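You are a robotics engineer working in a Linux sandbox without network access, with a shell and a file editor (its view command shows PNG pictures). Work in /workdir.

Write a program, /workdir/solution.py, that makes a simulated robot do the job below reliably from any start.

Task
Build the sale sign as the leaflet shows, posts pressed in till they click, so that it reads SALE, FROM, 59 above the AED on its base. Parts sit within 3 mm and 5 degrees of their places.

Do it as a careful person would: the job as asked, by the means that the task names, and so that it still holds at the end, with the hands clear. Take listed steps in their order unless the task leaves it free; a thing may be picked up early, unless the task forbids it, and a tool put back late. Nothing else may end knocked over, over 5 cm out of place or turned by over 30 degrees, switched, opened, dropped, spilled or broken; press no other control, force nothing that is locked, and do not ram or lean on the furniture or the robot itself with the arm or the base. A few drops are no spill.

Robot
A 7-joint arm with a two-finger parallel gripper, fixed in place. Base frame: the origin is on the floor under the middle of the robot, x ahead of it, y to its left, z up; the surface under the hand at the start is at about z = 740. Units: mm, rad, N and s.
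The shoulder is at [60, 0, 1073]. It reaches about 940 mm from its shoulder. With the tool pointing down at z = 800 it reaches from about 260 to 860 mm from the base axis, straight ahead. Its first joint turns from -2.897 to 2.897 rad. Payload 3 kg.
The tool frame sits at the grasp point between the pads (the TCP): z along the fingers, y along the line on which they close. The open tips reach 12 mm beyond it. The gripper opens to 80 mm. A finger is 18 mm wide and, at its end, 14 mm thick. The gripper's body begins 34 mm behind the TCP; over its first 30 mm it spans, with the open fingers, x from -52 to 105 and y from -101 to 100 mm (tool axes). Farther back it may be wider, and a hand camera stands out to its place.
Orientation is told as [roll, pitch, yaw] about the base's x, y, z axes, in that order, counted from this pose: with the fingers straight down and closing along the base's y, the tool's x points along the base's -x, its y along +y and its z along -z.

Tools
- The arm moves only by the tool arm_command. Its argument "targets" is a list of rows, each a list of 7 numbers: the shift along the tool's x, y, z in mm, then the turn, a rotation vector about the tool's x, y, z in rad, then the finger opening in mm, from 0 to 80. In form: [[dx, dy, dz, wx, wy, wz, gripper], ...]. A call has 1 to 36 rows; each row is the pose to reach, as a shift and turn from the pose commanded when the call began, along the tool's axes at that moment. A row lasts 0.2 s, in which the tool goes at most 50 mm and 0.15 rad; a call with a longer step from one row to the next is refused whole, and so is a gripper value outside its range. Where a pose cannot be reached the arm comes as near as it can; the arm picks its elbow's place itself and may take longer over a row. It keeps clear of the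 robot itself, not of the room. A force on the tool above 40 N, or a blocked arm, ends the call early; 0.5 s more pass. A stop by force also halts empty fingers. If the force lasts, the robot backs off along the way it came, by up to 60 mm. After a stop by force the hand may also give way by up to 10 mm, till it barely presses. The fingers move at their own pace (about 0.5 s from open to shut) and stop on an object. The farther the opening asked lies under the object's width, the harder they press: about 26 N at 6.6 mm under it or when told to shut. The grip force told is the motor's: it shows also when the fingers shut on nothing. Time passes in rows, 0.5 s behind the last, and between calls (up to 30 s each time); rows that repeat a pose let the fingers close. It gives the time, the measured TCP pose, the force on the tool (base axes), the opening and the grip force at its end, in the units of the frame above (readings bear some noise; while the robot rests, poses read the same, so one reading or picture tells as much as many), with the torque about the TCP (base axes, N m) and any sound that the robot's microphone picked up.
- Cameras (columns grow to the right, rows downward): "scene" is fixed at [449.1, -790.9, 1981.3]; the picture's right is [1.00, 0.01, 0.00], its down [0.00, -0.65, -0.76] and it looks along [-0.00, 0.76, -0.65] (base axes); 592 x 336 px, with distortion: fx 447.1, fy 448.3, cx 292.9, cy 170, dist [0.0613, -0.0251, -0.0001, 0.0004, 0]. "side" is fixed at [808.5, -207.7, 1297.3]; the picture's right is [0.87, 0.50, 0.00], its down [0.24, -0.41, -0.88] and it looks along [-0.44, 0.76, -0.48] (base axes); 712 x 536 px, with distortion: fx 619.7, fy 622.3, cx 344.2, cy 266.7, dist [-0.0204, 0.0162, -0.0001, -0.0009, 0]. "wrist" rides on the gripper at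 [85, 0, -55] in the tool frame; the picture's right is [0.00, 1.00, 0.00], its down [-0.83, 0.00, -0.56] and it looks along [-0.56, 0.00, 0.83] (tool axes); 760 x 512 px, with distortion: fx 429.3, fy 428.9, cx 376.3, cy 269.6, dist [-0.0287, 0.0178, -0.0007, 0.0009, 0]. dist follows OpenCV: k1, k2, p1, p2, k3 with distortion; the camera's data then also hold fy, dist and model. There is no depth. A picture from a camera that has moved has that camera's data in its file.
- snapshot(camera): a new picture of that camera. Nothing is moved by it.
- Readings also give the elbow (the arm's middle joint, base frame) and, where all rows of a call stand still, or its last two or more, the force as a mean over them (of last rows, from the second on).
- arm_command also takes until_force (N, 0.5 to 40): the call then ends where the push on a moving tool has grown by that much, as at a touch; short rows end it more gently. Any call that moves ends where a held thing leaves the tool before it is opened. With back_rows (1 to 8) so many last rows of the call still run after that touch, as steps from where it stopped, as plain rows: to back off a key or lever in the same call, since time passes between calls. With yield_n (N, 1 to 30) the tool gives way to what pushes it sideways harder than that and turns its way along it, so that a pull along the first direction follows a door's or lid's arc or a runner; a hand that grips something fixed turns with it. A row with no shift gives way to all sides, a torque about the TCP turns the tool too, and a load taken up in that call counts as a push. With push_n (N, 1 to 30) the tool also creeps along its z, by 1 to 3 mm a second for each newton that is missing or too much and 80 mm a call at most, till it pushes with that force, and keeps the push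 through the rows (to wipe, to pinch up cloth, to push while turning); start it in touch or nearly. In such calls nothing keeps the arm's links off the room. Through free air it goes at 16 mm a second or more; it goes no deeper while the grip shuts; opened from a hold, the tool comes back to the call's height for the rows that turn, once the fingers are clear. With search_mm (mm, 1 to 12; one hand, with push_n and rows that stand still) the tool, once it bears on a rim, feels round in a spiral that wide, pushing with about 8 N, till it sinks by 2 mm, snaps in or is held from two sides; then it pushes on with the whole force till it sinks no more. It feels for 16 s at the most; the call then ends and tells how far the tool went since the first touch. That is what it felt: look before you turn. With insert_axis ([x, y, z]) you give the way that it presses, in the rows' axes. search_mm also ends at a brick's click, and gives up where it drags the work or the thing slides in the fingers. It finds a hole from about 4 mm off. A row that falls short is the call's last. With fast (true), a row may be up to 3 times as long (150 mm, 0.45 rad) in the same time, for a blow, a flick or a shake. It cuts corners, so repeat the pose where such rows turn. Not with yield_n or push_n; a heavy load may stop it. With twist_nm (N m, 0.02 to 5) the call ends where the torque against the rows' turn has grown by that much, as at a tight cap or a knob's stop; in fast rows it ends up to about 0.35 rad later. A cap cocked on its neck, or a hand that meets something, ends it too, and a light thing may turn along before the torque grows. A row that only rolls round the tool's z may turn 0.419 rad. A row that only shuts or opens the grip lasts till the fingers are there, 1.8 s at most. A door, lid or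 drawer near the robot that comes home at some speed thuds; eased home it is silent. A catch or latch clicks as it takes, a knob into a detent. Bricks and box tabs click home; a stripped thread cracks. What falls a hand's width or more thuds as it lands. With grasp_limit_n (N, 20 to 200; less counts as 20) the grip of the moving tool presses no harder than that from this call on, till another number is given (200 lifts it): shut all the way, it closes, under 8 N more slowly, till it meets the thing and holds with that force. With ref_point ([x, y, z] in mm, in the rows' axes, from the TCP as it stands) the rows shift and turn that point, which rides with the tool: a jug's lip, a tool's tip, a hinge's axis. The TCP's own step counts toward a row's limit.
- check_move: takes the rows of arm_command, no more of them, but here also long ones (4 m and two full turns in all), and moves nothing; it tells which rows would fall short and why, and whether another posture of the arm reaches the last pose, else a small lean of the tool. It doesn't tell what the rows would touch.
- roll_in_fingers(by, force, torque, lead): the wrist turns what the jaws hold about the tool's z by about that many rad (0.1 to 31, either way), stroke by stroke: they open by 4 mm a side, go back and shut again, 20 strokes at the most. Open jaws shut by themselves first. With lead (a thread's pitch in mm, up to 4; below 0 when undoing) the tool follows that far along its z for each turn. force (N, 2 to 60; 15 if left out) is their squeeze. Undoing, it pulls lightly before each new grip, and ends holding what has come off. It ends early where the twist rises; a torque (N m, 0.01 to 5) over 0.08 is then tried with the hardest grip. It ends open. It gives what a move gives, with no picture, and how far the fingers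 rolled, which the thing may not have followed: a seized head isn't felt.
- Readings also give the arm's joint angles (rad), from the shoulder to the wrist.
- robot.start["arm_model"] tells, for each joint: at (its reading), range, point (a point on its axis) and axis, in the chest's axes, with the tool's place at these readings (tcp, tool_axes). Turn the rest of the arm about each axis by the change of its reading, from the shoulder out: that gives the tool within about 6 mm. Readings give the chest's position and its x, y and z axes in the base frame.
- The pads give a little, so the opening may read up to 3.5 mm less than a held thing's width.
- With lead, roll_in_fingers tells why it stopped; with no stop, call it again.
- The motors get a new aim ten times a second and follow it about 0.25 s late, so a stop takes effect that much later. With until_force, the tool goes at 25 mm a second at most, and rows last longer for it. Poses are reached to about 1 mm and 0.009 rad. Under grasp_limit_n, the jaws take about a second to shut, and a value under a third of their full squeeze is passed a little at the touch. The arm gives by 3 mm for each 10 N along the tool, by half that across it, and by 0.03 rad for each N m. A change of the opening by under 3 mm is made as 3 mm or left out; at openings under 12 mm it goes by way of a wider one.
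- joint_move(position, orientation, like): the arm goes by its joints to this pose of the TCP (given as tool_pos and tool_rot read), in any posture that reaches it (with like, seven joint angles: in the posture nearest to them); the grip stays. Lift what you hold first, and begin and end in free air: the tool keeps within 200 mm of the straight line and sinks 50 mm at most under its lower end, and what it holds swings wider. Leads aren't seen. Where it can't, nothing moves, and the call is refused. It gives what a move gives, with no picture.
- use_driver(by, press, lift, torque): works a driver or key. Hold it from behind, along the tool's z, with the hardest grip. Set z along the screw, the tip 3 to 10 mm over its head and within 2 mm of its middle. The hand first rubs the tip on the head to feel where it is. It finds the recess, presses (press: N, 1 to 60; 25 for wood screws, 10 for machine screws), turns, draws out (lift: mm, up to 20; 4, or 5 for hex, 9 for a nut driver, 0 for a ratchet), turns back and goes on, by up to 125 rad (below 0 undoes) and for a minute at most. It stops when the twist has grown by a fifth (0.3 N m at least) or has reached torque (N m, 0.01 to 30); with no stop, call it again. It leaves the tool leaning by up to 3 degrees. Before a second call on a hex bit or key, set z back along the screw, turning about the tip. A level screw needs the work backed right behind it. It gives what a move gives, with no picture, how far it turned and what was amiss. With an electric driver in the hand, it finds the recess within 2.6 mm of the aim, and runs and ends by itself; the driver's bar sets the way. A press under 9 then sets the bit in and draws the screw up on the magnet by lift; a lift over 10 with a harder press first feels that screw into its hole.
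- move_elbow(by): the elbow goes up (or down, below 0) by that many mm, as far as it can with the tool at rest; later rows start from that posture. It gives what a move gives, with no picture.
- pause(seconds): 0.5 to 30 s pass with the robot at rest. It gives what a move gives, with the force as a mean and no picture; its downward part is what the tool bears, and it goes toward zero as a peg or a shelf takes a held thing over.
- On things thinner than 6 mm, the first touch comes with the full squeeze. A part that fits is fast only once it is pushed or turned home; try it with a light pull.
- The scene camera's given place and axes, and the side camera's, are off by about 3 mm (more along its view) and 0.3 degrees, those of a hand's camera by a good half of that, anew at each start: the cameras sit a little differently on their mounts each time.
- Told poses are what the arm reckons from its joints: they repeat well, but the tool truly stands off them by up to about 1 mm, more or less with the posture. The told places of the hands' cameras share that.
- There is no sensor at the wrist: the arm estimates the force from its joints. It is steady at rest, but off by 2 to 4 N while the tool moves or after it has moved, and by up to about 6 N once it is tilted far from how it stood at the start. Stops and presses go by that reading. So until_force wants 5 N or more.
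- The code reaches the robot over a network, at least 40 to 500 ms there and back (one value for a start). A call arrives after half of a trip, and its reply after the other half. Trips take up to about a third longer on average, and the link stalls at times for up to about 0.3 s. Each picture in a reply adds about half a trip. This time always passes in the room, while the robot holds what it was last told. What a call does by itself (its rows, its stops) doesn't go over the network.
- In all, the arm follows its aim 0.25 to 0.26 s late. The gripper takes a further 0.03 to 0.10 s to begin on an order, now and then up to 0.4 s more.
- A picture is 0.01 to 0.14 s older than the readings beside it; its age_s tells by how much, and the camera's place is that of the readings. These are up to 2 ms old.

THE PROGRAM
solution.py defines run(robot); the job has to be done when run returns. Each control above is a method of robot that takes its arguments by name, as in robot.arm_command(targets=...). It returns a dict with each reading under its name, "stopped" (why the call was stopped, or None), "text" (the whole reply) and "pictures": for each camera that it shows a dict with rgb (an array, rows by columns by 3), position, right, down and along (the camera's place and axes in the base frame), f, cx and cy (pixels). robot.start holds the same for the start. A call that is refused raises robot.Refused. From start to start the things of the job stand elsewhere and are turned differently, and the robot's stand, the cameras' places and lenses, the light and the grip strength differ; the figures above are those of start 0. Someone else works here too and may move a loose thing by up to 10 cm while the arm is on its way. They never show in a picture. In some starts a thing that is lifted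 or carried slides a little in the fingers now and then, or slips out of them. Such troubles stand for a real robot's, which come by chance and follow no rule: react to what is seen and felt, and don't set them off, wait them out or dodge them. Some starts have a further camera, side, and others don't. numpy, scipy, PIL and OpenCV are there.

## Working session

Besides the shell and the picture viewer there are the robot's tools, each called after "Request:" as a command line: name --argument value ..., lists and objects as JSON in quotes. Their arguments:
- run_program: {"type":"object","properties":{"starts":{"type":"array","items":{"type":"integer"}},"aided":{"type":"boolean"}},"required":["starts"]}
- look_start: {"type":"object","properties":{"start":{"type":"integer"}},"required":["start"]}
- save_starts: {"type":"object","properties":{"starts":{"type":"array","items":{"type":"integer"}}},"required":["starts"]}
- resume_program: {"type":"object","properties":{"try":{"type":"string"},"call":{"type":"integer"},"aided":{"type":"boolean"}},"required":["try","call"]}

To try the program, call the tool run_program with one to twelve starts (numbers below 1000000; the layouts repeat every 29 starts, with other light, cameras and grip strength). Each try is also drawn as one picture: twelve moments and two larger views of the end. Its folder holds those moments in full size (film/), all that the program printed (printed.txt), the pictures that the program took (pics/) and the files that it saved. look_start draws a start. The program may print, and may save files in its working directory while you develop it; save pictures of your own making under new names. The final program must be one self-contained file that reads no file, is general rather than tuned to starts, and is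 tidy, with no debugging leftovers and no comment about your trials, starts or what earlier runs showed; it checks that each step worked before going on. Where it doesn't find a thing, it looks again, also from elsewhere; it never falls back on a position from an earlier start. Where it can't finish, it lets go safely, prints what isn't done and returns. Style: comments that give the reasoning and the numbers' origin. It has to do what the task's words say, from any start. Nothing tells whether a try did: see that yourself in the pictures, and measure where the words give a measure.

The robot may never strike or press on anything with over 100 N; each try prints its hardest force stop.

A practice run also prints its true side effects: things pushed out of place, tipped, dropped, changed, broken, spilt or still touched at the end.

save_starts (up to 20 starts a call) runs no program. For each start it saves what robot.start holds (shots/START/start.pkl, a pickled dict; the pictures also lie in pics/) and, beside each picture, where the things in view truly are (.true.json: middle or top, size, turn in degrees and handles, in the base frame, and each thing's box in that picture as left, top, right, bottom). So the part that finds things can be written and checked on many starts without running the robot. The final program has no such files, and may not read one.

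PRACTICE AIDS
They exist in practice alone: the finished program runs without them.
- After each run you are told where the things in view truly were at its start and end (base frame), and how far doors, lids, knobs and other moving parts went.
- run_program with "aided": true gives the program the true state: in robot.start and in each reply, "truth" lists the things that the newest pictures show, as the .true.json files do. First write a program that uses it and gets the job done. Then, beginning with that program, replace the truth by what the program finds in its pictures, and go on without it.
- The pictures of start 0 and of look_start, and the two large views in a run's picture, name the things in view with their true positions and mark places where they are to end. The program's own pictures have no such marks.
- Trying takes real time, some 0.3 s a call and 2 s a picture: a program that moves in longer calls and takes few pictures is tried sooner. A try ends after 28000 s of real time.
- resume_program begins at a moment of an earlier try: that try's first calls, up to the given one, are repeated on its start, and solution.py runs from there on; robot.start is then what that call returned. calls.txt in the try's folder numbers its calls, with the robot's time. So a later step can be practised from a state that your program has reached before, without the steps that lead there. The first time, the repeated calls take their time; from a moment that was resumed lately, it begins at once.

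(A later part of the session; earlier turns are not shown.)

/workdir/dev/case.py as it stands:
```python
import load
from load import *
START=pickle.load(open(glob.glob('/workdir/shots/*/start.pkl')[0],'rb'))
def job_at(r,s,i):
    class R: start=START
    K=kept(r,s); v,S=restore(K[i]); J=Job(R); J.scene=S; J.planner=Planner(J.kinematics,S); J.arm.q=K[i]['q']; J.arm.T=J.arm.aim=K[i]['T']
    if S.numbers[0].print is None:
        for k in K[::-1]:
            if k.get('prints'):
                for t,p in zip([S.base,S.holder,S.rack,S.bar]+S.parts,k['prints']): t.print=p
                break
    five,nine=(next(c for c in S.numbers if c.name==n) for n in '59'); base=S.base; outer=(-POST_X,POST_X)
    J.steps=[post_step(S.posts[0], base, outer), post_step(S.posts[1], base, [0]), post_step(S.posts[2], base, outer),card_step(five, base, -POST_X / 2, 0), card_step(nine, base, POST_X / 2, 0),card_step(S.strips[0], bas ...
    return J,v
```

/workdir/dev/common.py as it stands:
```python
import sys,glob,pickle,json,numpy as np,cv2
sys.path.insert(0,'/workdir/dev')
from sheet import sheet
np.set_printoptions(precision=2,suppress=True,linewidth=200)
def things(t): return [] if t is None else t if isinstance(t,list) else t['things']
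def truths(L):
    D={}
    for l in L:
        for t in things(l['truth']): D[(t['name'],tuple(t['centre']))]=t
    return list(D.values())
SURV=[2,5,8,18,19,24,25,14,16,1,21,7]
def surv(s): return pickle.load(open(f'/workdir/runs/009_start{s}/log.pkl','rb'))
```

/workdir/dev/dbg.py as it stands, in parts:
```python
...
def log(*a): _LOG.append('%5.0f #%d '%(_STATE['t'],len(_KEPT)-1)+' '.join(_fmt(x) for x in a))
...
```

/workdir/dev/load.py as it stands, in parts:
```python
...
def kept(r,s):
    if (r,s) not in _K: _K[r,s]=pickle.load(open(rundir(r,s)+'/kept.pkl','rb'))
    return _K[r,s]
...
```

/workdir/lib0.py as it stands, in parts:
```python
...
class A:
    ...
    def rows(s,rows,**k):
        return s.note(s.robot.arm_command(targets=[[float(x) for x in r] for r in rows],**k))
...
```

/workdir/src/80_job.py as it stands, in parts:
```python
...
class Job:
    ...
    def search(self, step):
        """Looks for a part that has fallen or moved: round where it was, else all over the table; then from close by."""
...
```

View /workdir/v/sheet.png

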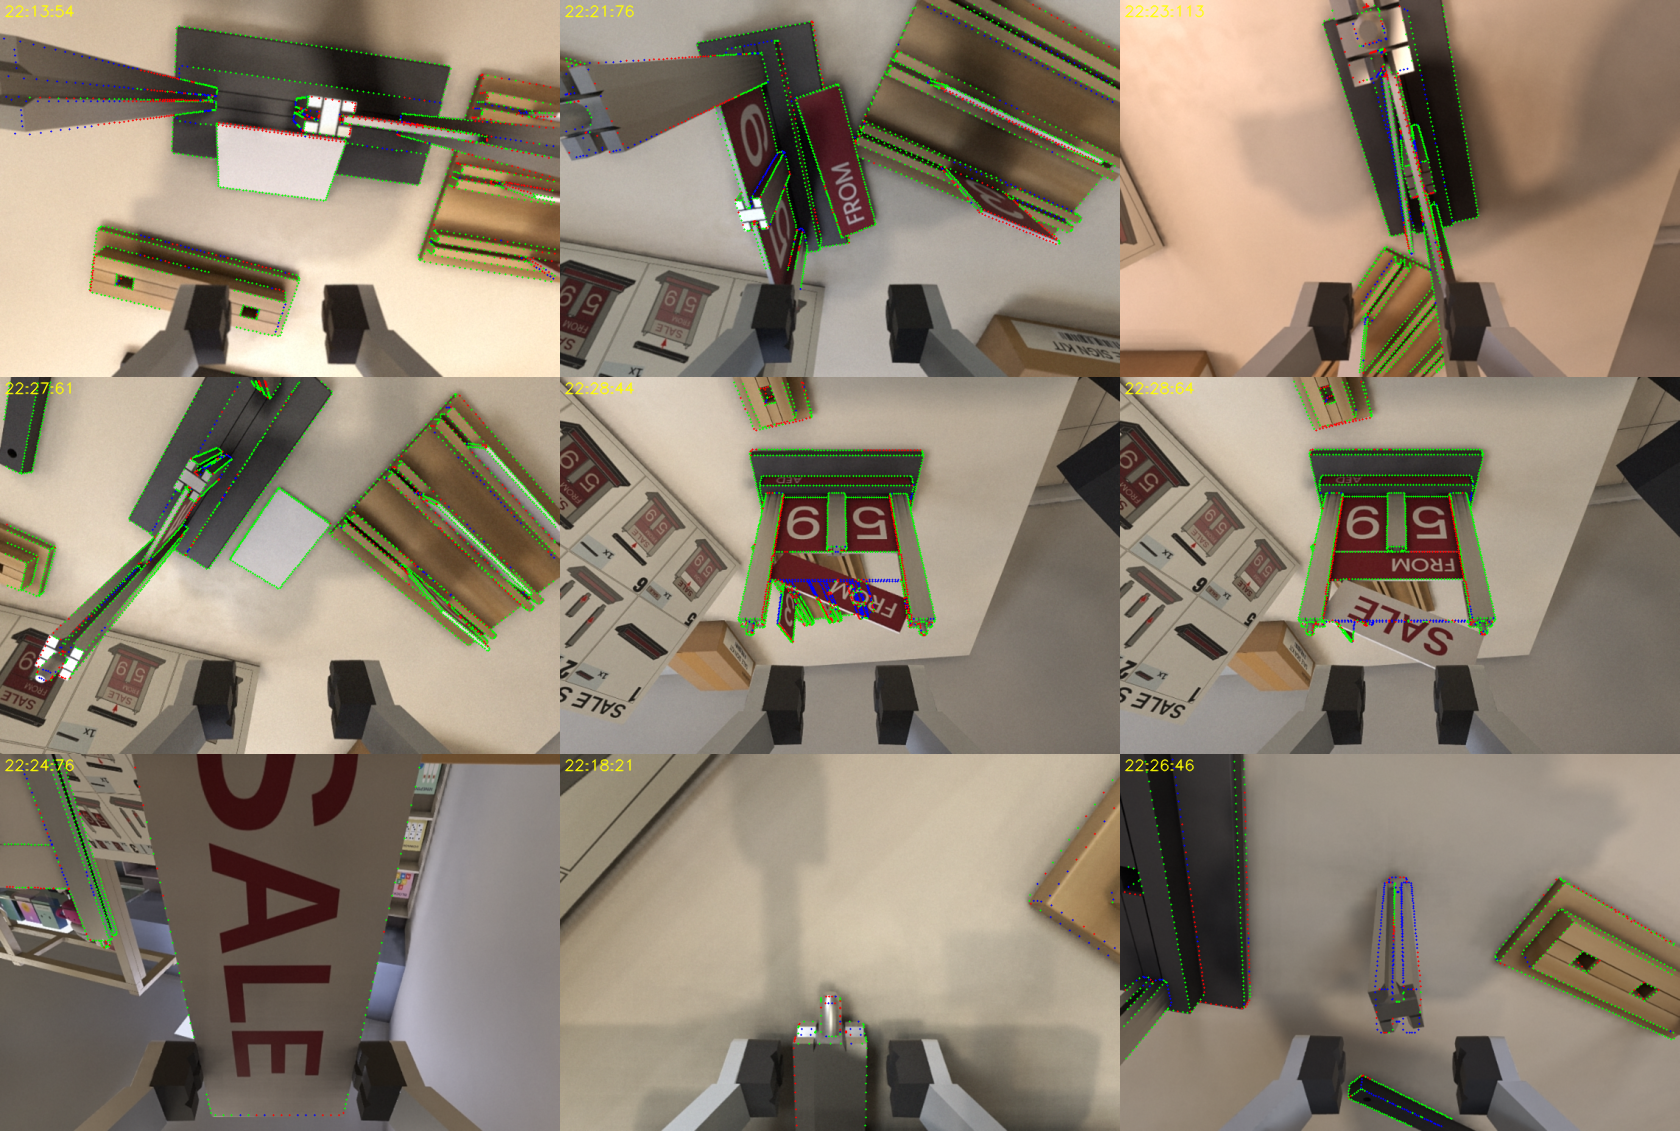

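```bash
cd /workdir/runs; python - <<'EOF'
import glob,re,numpy as np
for d in sorted(glob.glob('02[0-2]*/log.txt')):
    cur=None;rows={};downs={}
    for l in open(d):
        m=re.search(r'== (.*)',l)
        if m: cur=m.group(1)
        m=re.search(r' load (\S+) \[(.*)\]',l)
        if m: v=[float(x) for x in m.group(2).split()]; rows[cur]=v
        if ' down ' in l: downs[cur]=downs.get(cur,0)+1
    print(d[:11].ljust(12),' | '.join('%5.1f %4.0f %4.0f%s'%(v[1],v[3],v[5],'*' if downs.get(k,0)>1 else ' ') for k,v in rows.items()))
EOF
```

```text
020_start0/   -0.3   -0    7  |  -0.2   -1   -3  |  -0.2   -1   -3  |  -0.2   -3   -3  |  -0.2   -1    2  |  -0.0  -14   -3  |  -0.1  -12   -2  |  -0.2    4    0 
020_start1/    0.4    1   -2  |   0.4   -2   -4  |   0.4    0    1  |   0.3    1    1  |   0.3   -0   -1  |   0.4    2   -2  |   0.4   -9    1  |   0.4    0   -6 
020_start2/    0.3    3    2  |   0.4   -1   -4  |   0.3   -0    3  |   0.3    1   -1  |   0.3    1   -0  |   0.2   -1    0  |   0.3    0    1  |   0.5   -1   -2 
020_start3/   -0.2   -3    3  |  -0.2   -5    4* |  -0.2   -0    0  |  -0.2   -5   -0  |  -0.4   -2    8  |  -0.4    3    5  |  -0.0  -23    6* |  -0.2   -4   -4 
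020_start4/    0.2   -0    1  |   0.2   -3    2  |   0.2    0    5  |   0.2   -1    3  |   0.2   -1    1  |   0.2   -2    2  |   0.3    1    1  |   0.2    2    2 
020_start5/    0.1   -2    3  |   0.1    4    0  |   0.1    2    4  |   0.1    1    2  |   0.0   -1    1  |   0.0   -3   -0  |   0.2    3    0  |   0.2    1   -8 
021_start11   -0.1    4   -0  |  -0.1    5    1  |  -0.1    3    1  |  -0.1   -1   -3  |  -0.2    1    3  |  -0.1    0   -3  |  -0.1   -1   -1  |  -0.1   -6    1 
021_start12    0.4    0   -3  |   0.4    0   -4  |   0.3    2    1  |   0.4   -2   -6  |   0.3   -0   -1  |   0.3   -1   -2  |   0.3   -1    1  |   0.4   -1   -3 
021_start14    0.0   -2   -2  |   0.1    1   -1  |   0.0   -1    2  |   0.1   -0    3  |   0.0   -3   -2  |  -0.0   -0    2  |  -0.1   -4   -1  |  -0.1   -1    6 
021_start16    0.1   -1    0  |   0.1   -1    3  |   0.1    1    0  |   0.0   -1    3  |   0.1   -1    1  |   0.2   -2   -2  |   0.2    4    1  |   0.1    0   -1 
021_start6/   -0.3   -1    2  |  -0.3   -4    2  |  -0.3   -1    6  |  -0.3   -1    4  |  -0.3   -6   -1  |  -0.2    2    1  |  -0.4   -6    0  |  -0.3    1    3 
021_start7/   -0.2   -1   -1  |  -0.2   -0    4* |  -0.2   -0   -1  |  -0.2   -1    2  |  -0.2   -2   -2  |  -0.2    1    1  |  -0.1   -0   -1  |  -0.2    2   -4 
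021_start8/    0.1    0    3  |   0.1   -1   -2  |   0.0    2    8  |   0.1    0    3  |   0.1    0    1  |   0.1   -2   -0  |   0.1    0    0 
021_start9/   -0.2   -0    1  |  -0.1   -2    2  |  -0.2    1   -2  |  -0.1   -5   -9  |  -0.1   -3   -5  |  -0.1   -2   -1  |  -0.0  -14    1  |  -0.1   -5   -1 
022_start13    0.2    0    1  |   0.2    5    2  |   0.1   -4    4  |   0.1   -2   -2  |   0.2    3    1*
022_start18    0.5   -1   -0 
022_start20    0.2    0   -6  |   0.1   -0    2  |   0.2    1   -5  |   0.1    0    2  |   0.1   -1   -2  |   0.1   -1   -1  |   0.0    2    7  |  -0.5    8   13 
022_start21    0.3    0    1  |   0.3    3   -2  |   0.3    1    1  |   0.1    3    6  |  -0.1    3   12  |   0.1    3    1 
022_start22    0.6    3   -0  |   0.6    1    2  |   0.6    1   -1  |   0.4    1    6  |   0.6    6    4  |   0.6   -0   -3  |   0.5    1    1* |   1.0   -6   -7*
022_start23   -0.2   -2   -1  |  -0.2   -0    2  |  -0.3   -2    2  |  -0.1   -2   -2  |  -0.3   -2   -1* |  -0.3   -2    1  |  -0.3   -4   -1 
022_start24    0.1    2    2  |   0.2    4   -6  |   0.1    3    1  |   0.1   -0    1  |   0.1   -2   -3  |   0.2   -1   -2  |   0.2    7   -2 
022_start25    0.3    1   -3  |   0.3    1   -0  |   0.3    1   -6  |   0.0    1   10* |   0.2   -2    0  |  -0.0    6    5  |   0.0   15    2  |   0.2    3   -1 
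022_start26    0.3   -0   -0* |   0.4   -1    2  |   0.3   -0   -2  |   0.4    1   -0  |   0.4   -2   -4  |   0.5    4   -3  |   0.3   -2   -1  |   0.3    5    7 
022_start27   -0.3    2    3  |  -0.3    3    2  |  -0.3    1    4  |  -0.4   -2    1  |  -0.2    1   -3 
022_start28   -0.6   -2    0  |  -0.6   -1    2  |  -0.6   -3    2  |  -1.0   -1   17  |  -1.3   -2   20  |  -1.0   12    8* |  -0.7    1    2* |  -0.6    2    4 
```

```bash
cd /workdir; sed -n '/lies None/,$p' runs/022_start18/log.txt | head -16 | cut -c1-150; tail -12 runs/022_start18/log.txt | cut -c1-150;  sed -n '/plan card rack/,$p' runs/022_start24/log.txt | head -14 | cut -c1-150; cd dev; python - <<'EOF'
from load import *
for s,i in ((18,21),(18,22),(24,76)): k=kept(22,s)[i]; print(k['q'],k['T'][:3,3],k['T'][:3,2])
from case import START
print(np.array(START['arm_model']['range']).T)
EOF
```

```text
  124 #19 lies None True [0.00 1.00 0.00] [802.2 -17.5 748.0]
  124 #19 plan table 1.19 [0.00 9.56 181.0] [-0.00 -0.92 0.39] [398.0 -30.0 8.00] [0.39 -0.00 -0.92]
  137 #19 way 2 (938 798) [0.02 1.05 -0.14 1.22 -0.33 0.65 -1.98]
  144 #20 check first long post 0.63 [-0.78 0.00 -1.15 0.00 4.06 0.00]
  148 #21 grasp off [0.62 -1.01 0.21 -1.71 -0.08 -3.89] 21.60
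  150 #21 way 2 (793 843) [-0.04 0.53 0.15 2.16 2.03 -0.12 1.17]
  157 #21 TROUBLE a move was refused (it found no way there; nothing moved)
  157 #21 way 2 (852 793) [-0.04 0.53 0.15 2.16 2.03 -0.12 1.17]
  157 #21 TROUBLE a move was refused (it found no way there; nothing moved)
  157 #21 way 2 (852 793) [-0.04 0.53 0.15 2.16 2.03 -0.12 1.17]
  157 #21 TROUBLE a move was refused (it found no way there; nothing moved)
  157 #21 way 2 (852 793) [-0.04 0.53 0.15 2.16 2.03 -0.12 1.17]
  157 #21 TROUBLE a move was refused (it found no way there; nothing moved)
  157 #21 way 2 (852 793) [-0.04 0.53 0.15 2.16 2.03 -0.12 1.17]
  157 #21 TROUBLE a move was refused (it found no way there; nothing moved)
  157 #21 way 2 (852 793) [-0.04 0.53 0.15 2.16 2.03 -0.12 1.17]
  157 #21 TROUBLE a move was refused (it found no way there; nothing moved)
  157 #21 way 2 (852 793) [-0.04 0.53 0.15 2.16 2.03 -0.12 1.17]
  157 #21 TROUBLE a move was refused (it found no way there; nothing moved)
  157 #21 way 2 (852 793) [-0.04 0.53 0.15 2.16 2.03 -0.12 1.17]
  157 #21 TROUBLE a move was refused (it found no way there; nothing moved)
  157 #21 GIVEUP a move was refused (it found no way there; nothing moved)
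  157 #22 way 2 (852 793) [0.02 1.06 -0.14 1.23 -0.33 0.64 -1.98]
  181 #23 held (0.58 0.57) [-0.32 0.45 3.34]
  181 #23 load 0.58 [0.14 0.48 0.05 -1.12 0.44 -0.43] 0.52
  181 #23 off [0.02 11.0 -0.61 -2.15 -4.06 -1.04]
  186 #24 down [0.00 0.00] False 3.74 4.00
  194 #24 rss 355
  474 #70 plan card rack 5.15 [43.3 -11.7 25.0] [0.00 1.00 0.00] [3.40 -62.5 84.0] [0.89 0.46 0.00]
  479 #70 way 2 (929 1041) [1.39 0.30 -0.01 1.72 0.00 1.27 -0.00]
  483 #71 check card rack 0.94 [0.07 0.38 0.00 0.00 0.00 -1.45]
  483 #71 way 2 (1041 1018) [1.69 1.29 -1.00 1.22 1.07 1.16 1.80]
  497 #72 check SALE 1.00 [-0.31 0.00 -0.24 0.00 -0.23 0.00]
  504 #73 grasp off [-0.70 -0.75 -0.64 2.10 -0.43 0.21] 49.10
  506 #74 held (0.99 0.99) [-0.17 -0.37 -2.61]
  506 #74 load 0.99 [-0.26 0.20 -0.33 3.11 -1.89 -2.98] 0.65
  506 #74 way 2 (1060 921) [1.89 0.68 -0.20 1.97 -1.80 1.31 -3.60]
  522 #75 held (0.86 0.85) [-0.67 -0.23 -0.01]
  522 #75 load 0.86 [-0.29 0.24 -0.31 7.02 -1.29 -2.09] 0.68
  522 #75 off [10.9 0.15 0.97 2.68 3.53 -5.16]
  526 #76 down [0.00 0.00] True -0.46 0.00
  528 #76 search SALE [166.7 648.9 824.0]
[-0.    1.14 -0.11  1.18 -0.38  0.62 -1.94] [850.7 -86.  757.3] [ 0.23 -0.32 -0.92]
[-0.36  0.7   0.43  1.86  1.18 -0.02  0.1 ] [759.7 -46.  853.1] [ 0.6   0.18 -0.78]
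[ 2.25  0.81 -0.61  1.95 -1.59  1.07 -3.57] [157.6 643.3 885.3] [ 0.89  0.45 -0.01]
[[-2.86 -1.73 -2.86  0.1  -2.86 -0.58 -3.65]
 [ 2.86  1.73  2.86  3.04  2.86  3.12  2.08]]
```

```bash
cd /workdir/runs; for f in 01[0-9]*/log.txt 02*/log.txt; do grep -A4 -B3 "left the tool" $f | grep -q . && { n=$(grep -n "left the tool" $f | cut -d: -f1); for k in $n; do if ! sed -n "$k,$((k+2))p" $f | grep -q FORCED; then echo "--- $f"; sed -n "$((k-3)),$((k+2))p" $f | cut -c1-110; fi; done; }; done 2>/dev/null | grep -v "held (" | head -90
```

```text
--- 011_start2/log.txt
  235 #38 grasp off [0.28 -0.38 0.17 5.60 1.78 -2.23] 2.60
  237 #39 load 1.00 90 [0.35 0.15 -0.35 0.86 2.62 -0.10] tip [0.59 0.07 -0.35]
  237 #39 way 2 (952 1099) [0.99 0.11 0.00 1.92 0.00 1.11 -0.77]
  241 #39   !! (heard: thud stopped: the held thing left the tool; the commanded pose is now the measured one)
--- 011_start4/log.txt
  271 #48 check base 0.78 [-0.03 -0.15 0.08]
  271 #48 off [0.17 0.03 2.67 -2.62 -2.56 -1.63]
  272 #49 off [-0.10 0.36 -0.09 3.62 3.66 -2.31]
  282 #49   !! (stopped in row 4: the held thing left the tool; the commanded pose is now the measured one)
  282 #49 down True 78.32 72.00
--- 011_start8/log.txt
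  203 #35 check card rack 0.70 [1.18 0.43 -0.05]
  203 #35 part 0.89 122 [-1.63 1.29 0.09 10.9 -0.01 2.27]
  208 #36 grasp off [0.83 -1.99 0.11 -11.0 0.09 -3.74] 2.60
  210 #36   !! (stopped in row 8: the held thing left the tool; the commanded pose is now the measured one)
--- 011_start9/log.txt
  217 #37 check card rack 0.64 [1.71 -0.15 -0.04]
  217 #37 part 0.92 112 [-2.00 0.57 0.09 0.64 -0.00 1.89]
  221 #38 grasp off [-0.42 -0.71 0.17 -0.48 -2.79 1.65] 2.80
  223 #38   !! (stopped in row 8: the held thing left the tool; the commanded pose is now the measured one)
--- 013_start10/log.txt
  143 #26 part 0.73 454 [0.09 0.12 0.38 0.03 1.84 -0.34]
  148 #27 grasp off [0.12 0.84 -0.17 -0.11 0.86 -6.16] 15.80
  150 #28 way 2 (984 986) [0.88 0.33 -0.00 1.85 0.00 0.96 -2.86]
  155 #28   !! (stopped: the held thing left the tool; the commanded pose is now the measured one)
  155 #28 TROUBLE the second long post slipped out of the fingers
  155 #28 fell second long post [509.0 479.3 809.3]
--- 013_start13/log.txt
   65 #11 part 0.82 580 [0.04 0.07 0.39 1.29 -1.11 1.26]
   70 #12 grasp off [0.17 -0.38 -0.19 0.91 -1.46 -4.57] 16.00
   72 #13 way 2 (984 986) [0.64 0.10 -0.00 2.18 -0.00 0.86 -1.54]
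   77 #13   !! (stopped: the held thing left the tool; the commanded pose is now the measured one)
   77 #13 TROUBLE the first long post slipped out of the fingers
   77 #13 fell first long post [529.5 350.4 812.9]
--- 013_start14/log.txt
   75 #11 part 0.76 454 [-0.01 0.17 0.33 -3.49 -0.06 0.54]
   81 #12 grasp off [-0.93 0.25 -0.14 2.99 -2.41 1.04] 15.90
   84 #13 way 2 (1084 986) [0.95 0.43 0.00 1.70 0.00 1.01 -3.13]
   90 #13   !! (heard: thud stopped: the held thing left the tool; the commanded pose is now the measured one)
   90 #13 TROUBLE the first long post slipped out of the fingers
   90 #13 fell first long post [596.3 427.5 860.7]
--- 017_start14/log.txt
  238 #3 (((541.00 515.00 778.00) -82.00 91 (742.00 814.00))) [0.70 0.40 0.70] 2.80
  238 #3 [0.96 -0.00 -0.30 0.30 0.00 0.96 0.00 -1.00 0.00]
  238 #3 way 2 (816 831) [1.12 0.48 -0.28 2.32 0.34 0.38 1.83]
  242 #3   !! (stopped: the held thing left the tool; the commanded pose is now the measured one)
--- 021_start14/log.txt
  132 #19 load 0.75 [-0.16 0.01 -0.70 -3.69 -1.39 4.09] 0.86
  132 #19 way 2 (889 892) [0.99 0.35 -0.04 2.10 0.02 0.69 -3.14]
  138 #19   !! (stopped: the held thing left the tool; the commanded pose is now the measured one)
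  140 #19 TROUBLE the short post slipped out of the fingers
  140 #19 search short post [488.4 436.2 856.9]
--- 021_start8/log.txt
  358 #48 load 1.00 [0.32 0.08 -0.00 0.43 -0.52 0.08] 0.34
  358 #48 way 2 (926 1149) [1.88 0.61 -1.09 1.71 0.58 1.19 1.88]
  362 #48   !! (heard: thud stopped: the held thing left the tool; the commanded pose is now the measured one)
  365 #48 TROUBLE the SALE slipped out of the fingers
  365 #48 search SALE [220.0 687.3 916.1]
--- 021_start9/log.txt
   98 #17 check post holder 0.89 [0.10 0.03 0.00 0.00 0.00 -0.46]
   98 #17 check short post 0.81 [-0.10 -0.08 0.13 1.54 2.95 0.91]
  106 #18 grasp off [-0.38 -1.35 -0.59 -4.04 0.58 3.12] 15.90
  108 #18   !! (stopped in row 7: the held thing left the tool; the commanded pose is now the measured one)
  110 #18 TROUBLE the short post slipped out of the fingers
  110 #18 search short post [613.6 327.9 853.5]
--- 022_start26/log.txt
  499 #61 load 0.69 [0.16 0.33 -0.09 2.38 -2.14 2.36] 0.45
  499 #61 way 2 (985 985) [0.98 0.82 0.06 1.06 -0.05 1.26 -2.88]
  505 #61   !! (stopped: the held thing left the tool; the commanded pose is now the measured one)
  508 #61 TROUBLE the second long post slipped out of the fingers
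  508 #61 search second long post [607.2 472.8 904.5]
--- 022_start26/log.txt
  654 #75 check second long post 0.62 [0.29 0.00 -0.51 0.00 -1.93 0.00]
  660 #76 grasp off [-0.20 -1.11 -0.10 1.17 1.25 -4.75] 21.80
  662 #76 way 2 (890 1040) [1.39 0.27 -0.02 2.67 0.02 0.21 1.35]
  684 #76   !! (stopped in row 17: the held thing left the tool; the commanded pose is now the measured one)
  687 #76 TROUBLE the second long post slipped out of the fingers
  687 #76 search second long post [230.3 402.2 788.6]
```

```bash
cd /workdir && ls && wc -l src/*.py && cat build.sh && cat src/00_head.py src/10_geom.py src/20_parts.py
```

```text
__pycache__
build.sh
chk.py
chk2.py
dev
lib0.py
pics
runs
shots
solution.py
src
src_v13
start0
v
     9 src/00_head.py
    67 src/10_geom.py
   127 src/20_parts.py
   325 src/30_vision.py
   143 src/35_lost.py
   218 src/40_scene.py
   195 src/50_plan.py
   348 src/60_steps.py
    73 src/70_arm.py
   569 src/80_job.py
  2074 total
#!/bin/bash
cd /workdir
if [ "$1" = final ]; then cat src/*.py | grep -v '#DBG' > solution.py; else cat src/*.py dev/dbg.py $1 > solution.py; fi
python -m py_compile solution.py && wc -l solution.py
import contextlib
import dataclasses
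import functools
import itertools

import cv2
import numpy as np
from scipy.spatial.transform import Rotation

# ----------------------------------------------------------------------------
# Rigid poses (4 x 4 matrices)
# ----------------------------------------------------------------------------

UP = np.array([0.0, 0.0, 1.0])
FINGERS_DOWN = np.diag([-1.0, 1.0, -1.0])   # the tool's axes at roll = pitch = yaw = 0
inv = np.linalg.inv
norm = np.linalg.norm


def pose(position=(0, 0, 0), axes=None):
    T = np.eye(4)
    T[:3, 3] = position
    if axes is not None:
        u, _, vt = np.linalg.svd(axes)       # told axes are rounded: square them up
        T[:3, :3] = u @ vt
    return T


def twist(v):
    """The pose made of a shift v[:3] and a rotation vector v[3:]; or one pose for each row of v."""
    v = np.array(v, float)
    T = np.zeros(v.shape[:-1] + (4, 4))
    T[..., :3, :3] = cv2.Rodrigues(v[3:])[0] if v.ndim == 1 else Rotation.from_rotvec(v[:, 3:]).as_matrix()
    T[..., :3, 3], T[..., 3, 3] = v[..., :3], 1
    return T


def untwist(T):
    return np.r_[T[:3, 3], Rotation.from_matrix(T[:3, :3]).as_rotvec()]


def at(x=0.0, y=0.0, z=0.0, yaw=0.0):
    return twist([x, y, z, 0, 0, yaw])


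def yaw_of(T):
    return float(np.arctan2(T[1, 0], T[0, 0]))


def wrap(angle):
    return (angle + np.pi) % (2 * np.pi) - np.pi


def carry(T, points):
    """The points as one pose moves them, or as each of a stack of poses does."""
    return np.asarray(points, float) @ T[..., :3, :3].swapaxes(-1, -2) + (T[:3, 3] if T.ndim == 2 else T[:, None, :3, 3])


def unit(v):
    return v / (norm(v, axis=-1, keepdims=True) + 1e-9)


def raised(T, height):
    return at(z=height) @ T


def between(A, B, share):
    """The pose that lies this share of the straight way from A to B."""
    return A @ twist(untwist(inv(A) @ B) * share)


def hand_pose(x, y, z, yaw=0.0, pitch=0.0, roll=0.0):
    """Fingers down, closing along the y of a frame turned by yaw; the camera is on its -x side."""
    return at(x, y, z, yaw) @ twist([0, 0, 0, 0, pitch, 0]) @ twist([0, 0, 0, roll, 0, 0]) @ pose(axes=FINGERS_DOWN)


# ----------------------------------------------------------------------------
# The kit. Sizes (mm) are measured on the parts; where they lie is found anew.
# ----------------------------------------------------------------------------

TABLE = 740.0


def box(x, y, z):
    """Bounds (2 x 3) from three pairs; a single number is a half width."""
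    return np.array([(-s, s) if np.isscalar(s) else sorted(s) for s in (x, y, z)], float).T


def grid(*axes):
    return np.stack(np.meshgrid(*axes, indexing="ij"), -1).reshape(-1, len(axes)).astype(float)


def skin(boxes, step):
    """Points all over the faces of the boxes."""
    points = []
    for low, high in boxes:
        p = grid(*[np.linspace(a, b, int(np.ceil((b - a) / step)) + 1) for a, b in zip(low, high)])
        points.append(p[((p == low) | (p == high)).any(1)])
    return np.vstack(points)


class Shape:
    """A union of boxes: `boxes` give the edges that a camera sees, `hull` the room it takes."""

    def __init__(self, boxes, hull=None, step=4.0):
        self.boxes = np.array(boxes)
        self.hull = self.boxes if hull is None else np.array(hull)
        self.middle, self.size = self.hull[0].mean(0), self.hull[0, 1] - self.hull[0, 0]     # of its main body
        self.skin = skin(self.hull, 8)
        self.low, self.high = self.hull[:, 0].min(0), self.hull[:, 1].max(0)
        axes, rows = np.eye(3), []
        for b, k, i, j in itertools.product(self.boxes, range(3), (0, 1), (0, 1)):
            u, v, length = (k + 1) % 3, (k + 2) % 3, b[1, k] - b[0, k]
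            count = max(4, int(length / step))       # short edges tell as much as long ones
            inset = min(length * 0.35, step / 2)
            p = np.zeros((count, 3))
            p[:, k], p[:, u], p[:, v] = np.linspace(b[0, k] + inset, b[1, k] - inset, count), b[i, u], b[j, v]
            # Where boxes meet flush there is no edge to see.
            out_u, out_v = 0.1 * (2 * i - 1) * axes[u], 0.1 * (2 * j - 1) * axes[v]
            one, other, both = (self.holds(p + d) for d in (out_u - out_v, out_v - out_u, out_u + out_v))
            p = p[~(one | other | both) | ((one != other) & both)]
            rows.append(np.c_[p, np.tile(np.r_[axes[k], 10 * out_u, 10 * out_v], (len(p), 1))])
        self.edge, self.along, *self.faces = np.hsplit(np.vstack(rows), 4)     # faces: the two that meet there

    def holds(self, points):
        p = points[:, None]
        return ((p > self.boxes[:, 0]) & (p < self.boxes[:, 1])).all(-1).any(1)


def socket_block(half_x, half_y, z, sockets):
    """A block along x with a 16 x 12 socket at each of these places."""
    ends = [-half_x] + [x + side for x in sockets for side in (-8, 8)] + [half_x]
    return ([box(half_x, (side * 6, side * half_y), z) for side in (-1, 1)]
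            + [box(ends[i:i + 2], 6, z) for i in range(0, len(ends), 2)])


def post_shape(height, pin):
    """An H section with a groove to either side, counted from the shoulder over its tenon."""
    tenon = box(7.5, 5.5, (-TENON, 0))
    pins = [box(3, 3, (height, height + pin - 2))] if pin else []      # round, and pointed: a box of about its look
    return Shape([box(11, (2, 8), (0, height)), box(11, (-8, -2), (0, height)), box(5, 2, (0, height)), tenon] + pins,
                 [box(11, 8, (0, height)), tenon, box(3.5, 3.5, (0, height + pin))], step=3)


TENON, PIN = 18.0, 13.0
LONG, SHORT = 192.0, 98.0               # the posts from shoulder to top
BASE_TOP, HOLDER_TOP, RACK_FLOOR, RAIL_TOP = 34.0, 29.0, 8.0, 22.0
POST_X = 82.0                           # the outer sockets of the base, and the bar's holes
HOLDER_X = 60.0
SLOTS = (-62.5, -2.5, 62.5)             # the rack's slots, from its front to its back

# The things on the table have their origin on it, under their middle, and face their own -y.
BASE = Shape([box(110, 50, (0, 12.5))] + socket_block(100, 20, (12.5, BASE_TOP), (-POST_X, 0, POST_X)),
             [box(110, 50, (0, 12.5)), box(100, 20, (0, BASE_TOP))])
HOLDER = Shape([box(100, 35, (0, 10))] + socket_block(90, 20, (10, HOLDER_TOP), (-HOLDER_X, 0, HOLDER_X)),
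               [box(100, 35, (0, 10)), box(90, 20, (10, HOLDER_TOP))])
RACK = Shape([box(124.5, 87, (0, RACK_FLOOR))]
             + [box(124.5, (y + side * 2.5, y + side * 10), (RACK_FLOOR, RAIL_TOP)) for y in SLOTS for side in (-1, 1)],
             [box(125, 87.5, (0, RACK_FLOOR))] + [box(125, (y - 10.5, y + 10.5), (0, RAIL_TOP)) for y in SLOTS], step=6)
BAR = Shape([box(98, 11, (0, 16))], step=3)
LONG_POST, SHORT_POST = post_shape(LONG, PIN), post_shape(SHORT, 0)
# Cards stand on their origin, printed on the -y face.
NUMBER, FROM, SALE = (Shape([box(w / 2, 1.5, (0, h))], step=3) for w, h in ((70, 100), (152, 40), (152, 50)))
POSTS, CARDS = (LONG_POST, SHORT_POST), (NUMBER, FROM, SALE)
LEAFLET_SIZE, LEAFLET_LEAN = (420.0, 297.0), 0.47     # an A3 board that leans back


class Thing:
    """A shape at a pose T: in the base frame, or in the tool frame while it is held."""

    def __init__(self, name, shape, local, on=None):
        self.name, self.shape = name, shape
        self.on, self.local = on, local     # the thing that it stands in and moves with, and its pose there
        self.held = False
        self.lost = False       # it has moved by itself: T is only where it was last
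        self.print = None       # of a card: how its front looks
        self.read = True        # of a card: whether that print was seen since it fell, so that its top is known

    @property
    def T(self):
        return self.local if self.on is None else self.on.T @ self.local

    @T.setter
    def T(self, T):
        self.local = T if self.on is None else inv(self.on.T) @ T

    def corners(self, T=None):
        return carry(self.T if T is None else T, grid(*self.shape.hull[0].T))

    def off(self, T):
        """How far its farthest corner is from where it would be at the pose T."""
        return norm(self.corners() - self.corners(T), axis=1).max()

    def lying(self, rank=0):
        """A frame in its middle, with z along its most (or second most) upright axis and x along the
        longer of the other two; and its half sizes in that frame."""
        size, axes = self.shape.size, np.eye(3)
        k = np.argsort(-abs(self.T[2, :3]))[rank]
        x, z = axes[(size * (1 - axes[k])).argmax()], axes[k] * np.sign(self.T[2, k])
        frame = pose(self.shape.middle, np.array([x, np.cross(z, x), z]).T)
        return frame, size @ abs(frame[:3, :3]) / 2
```

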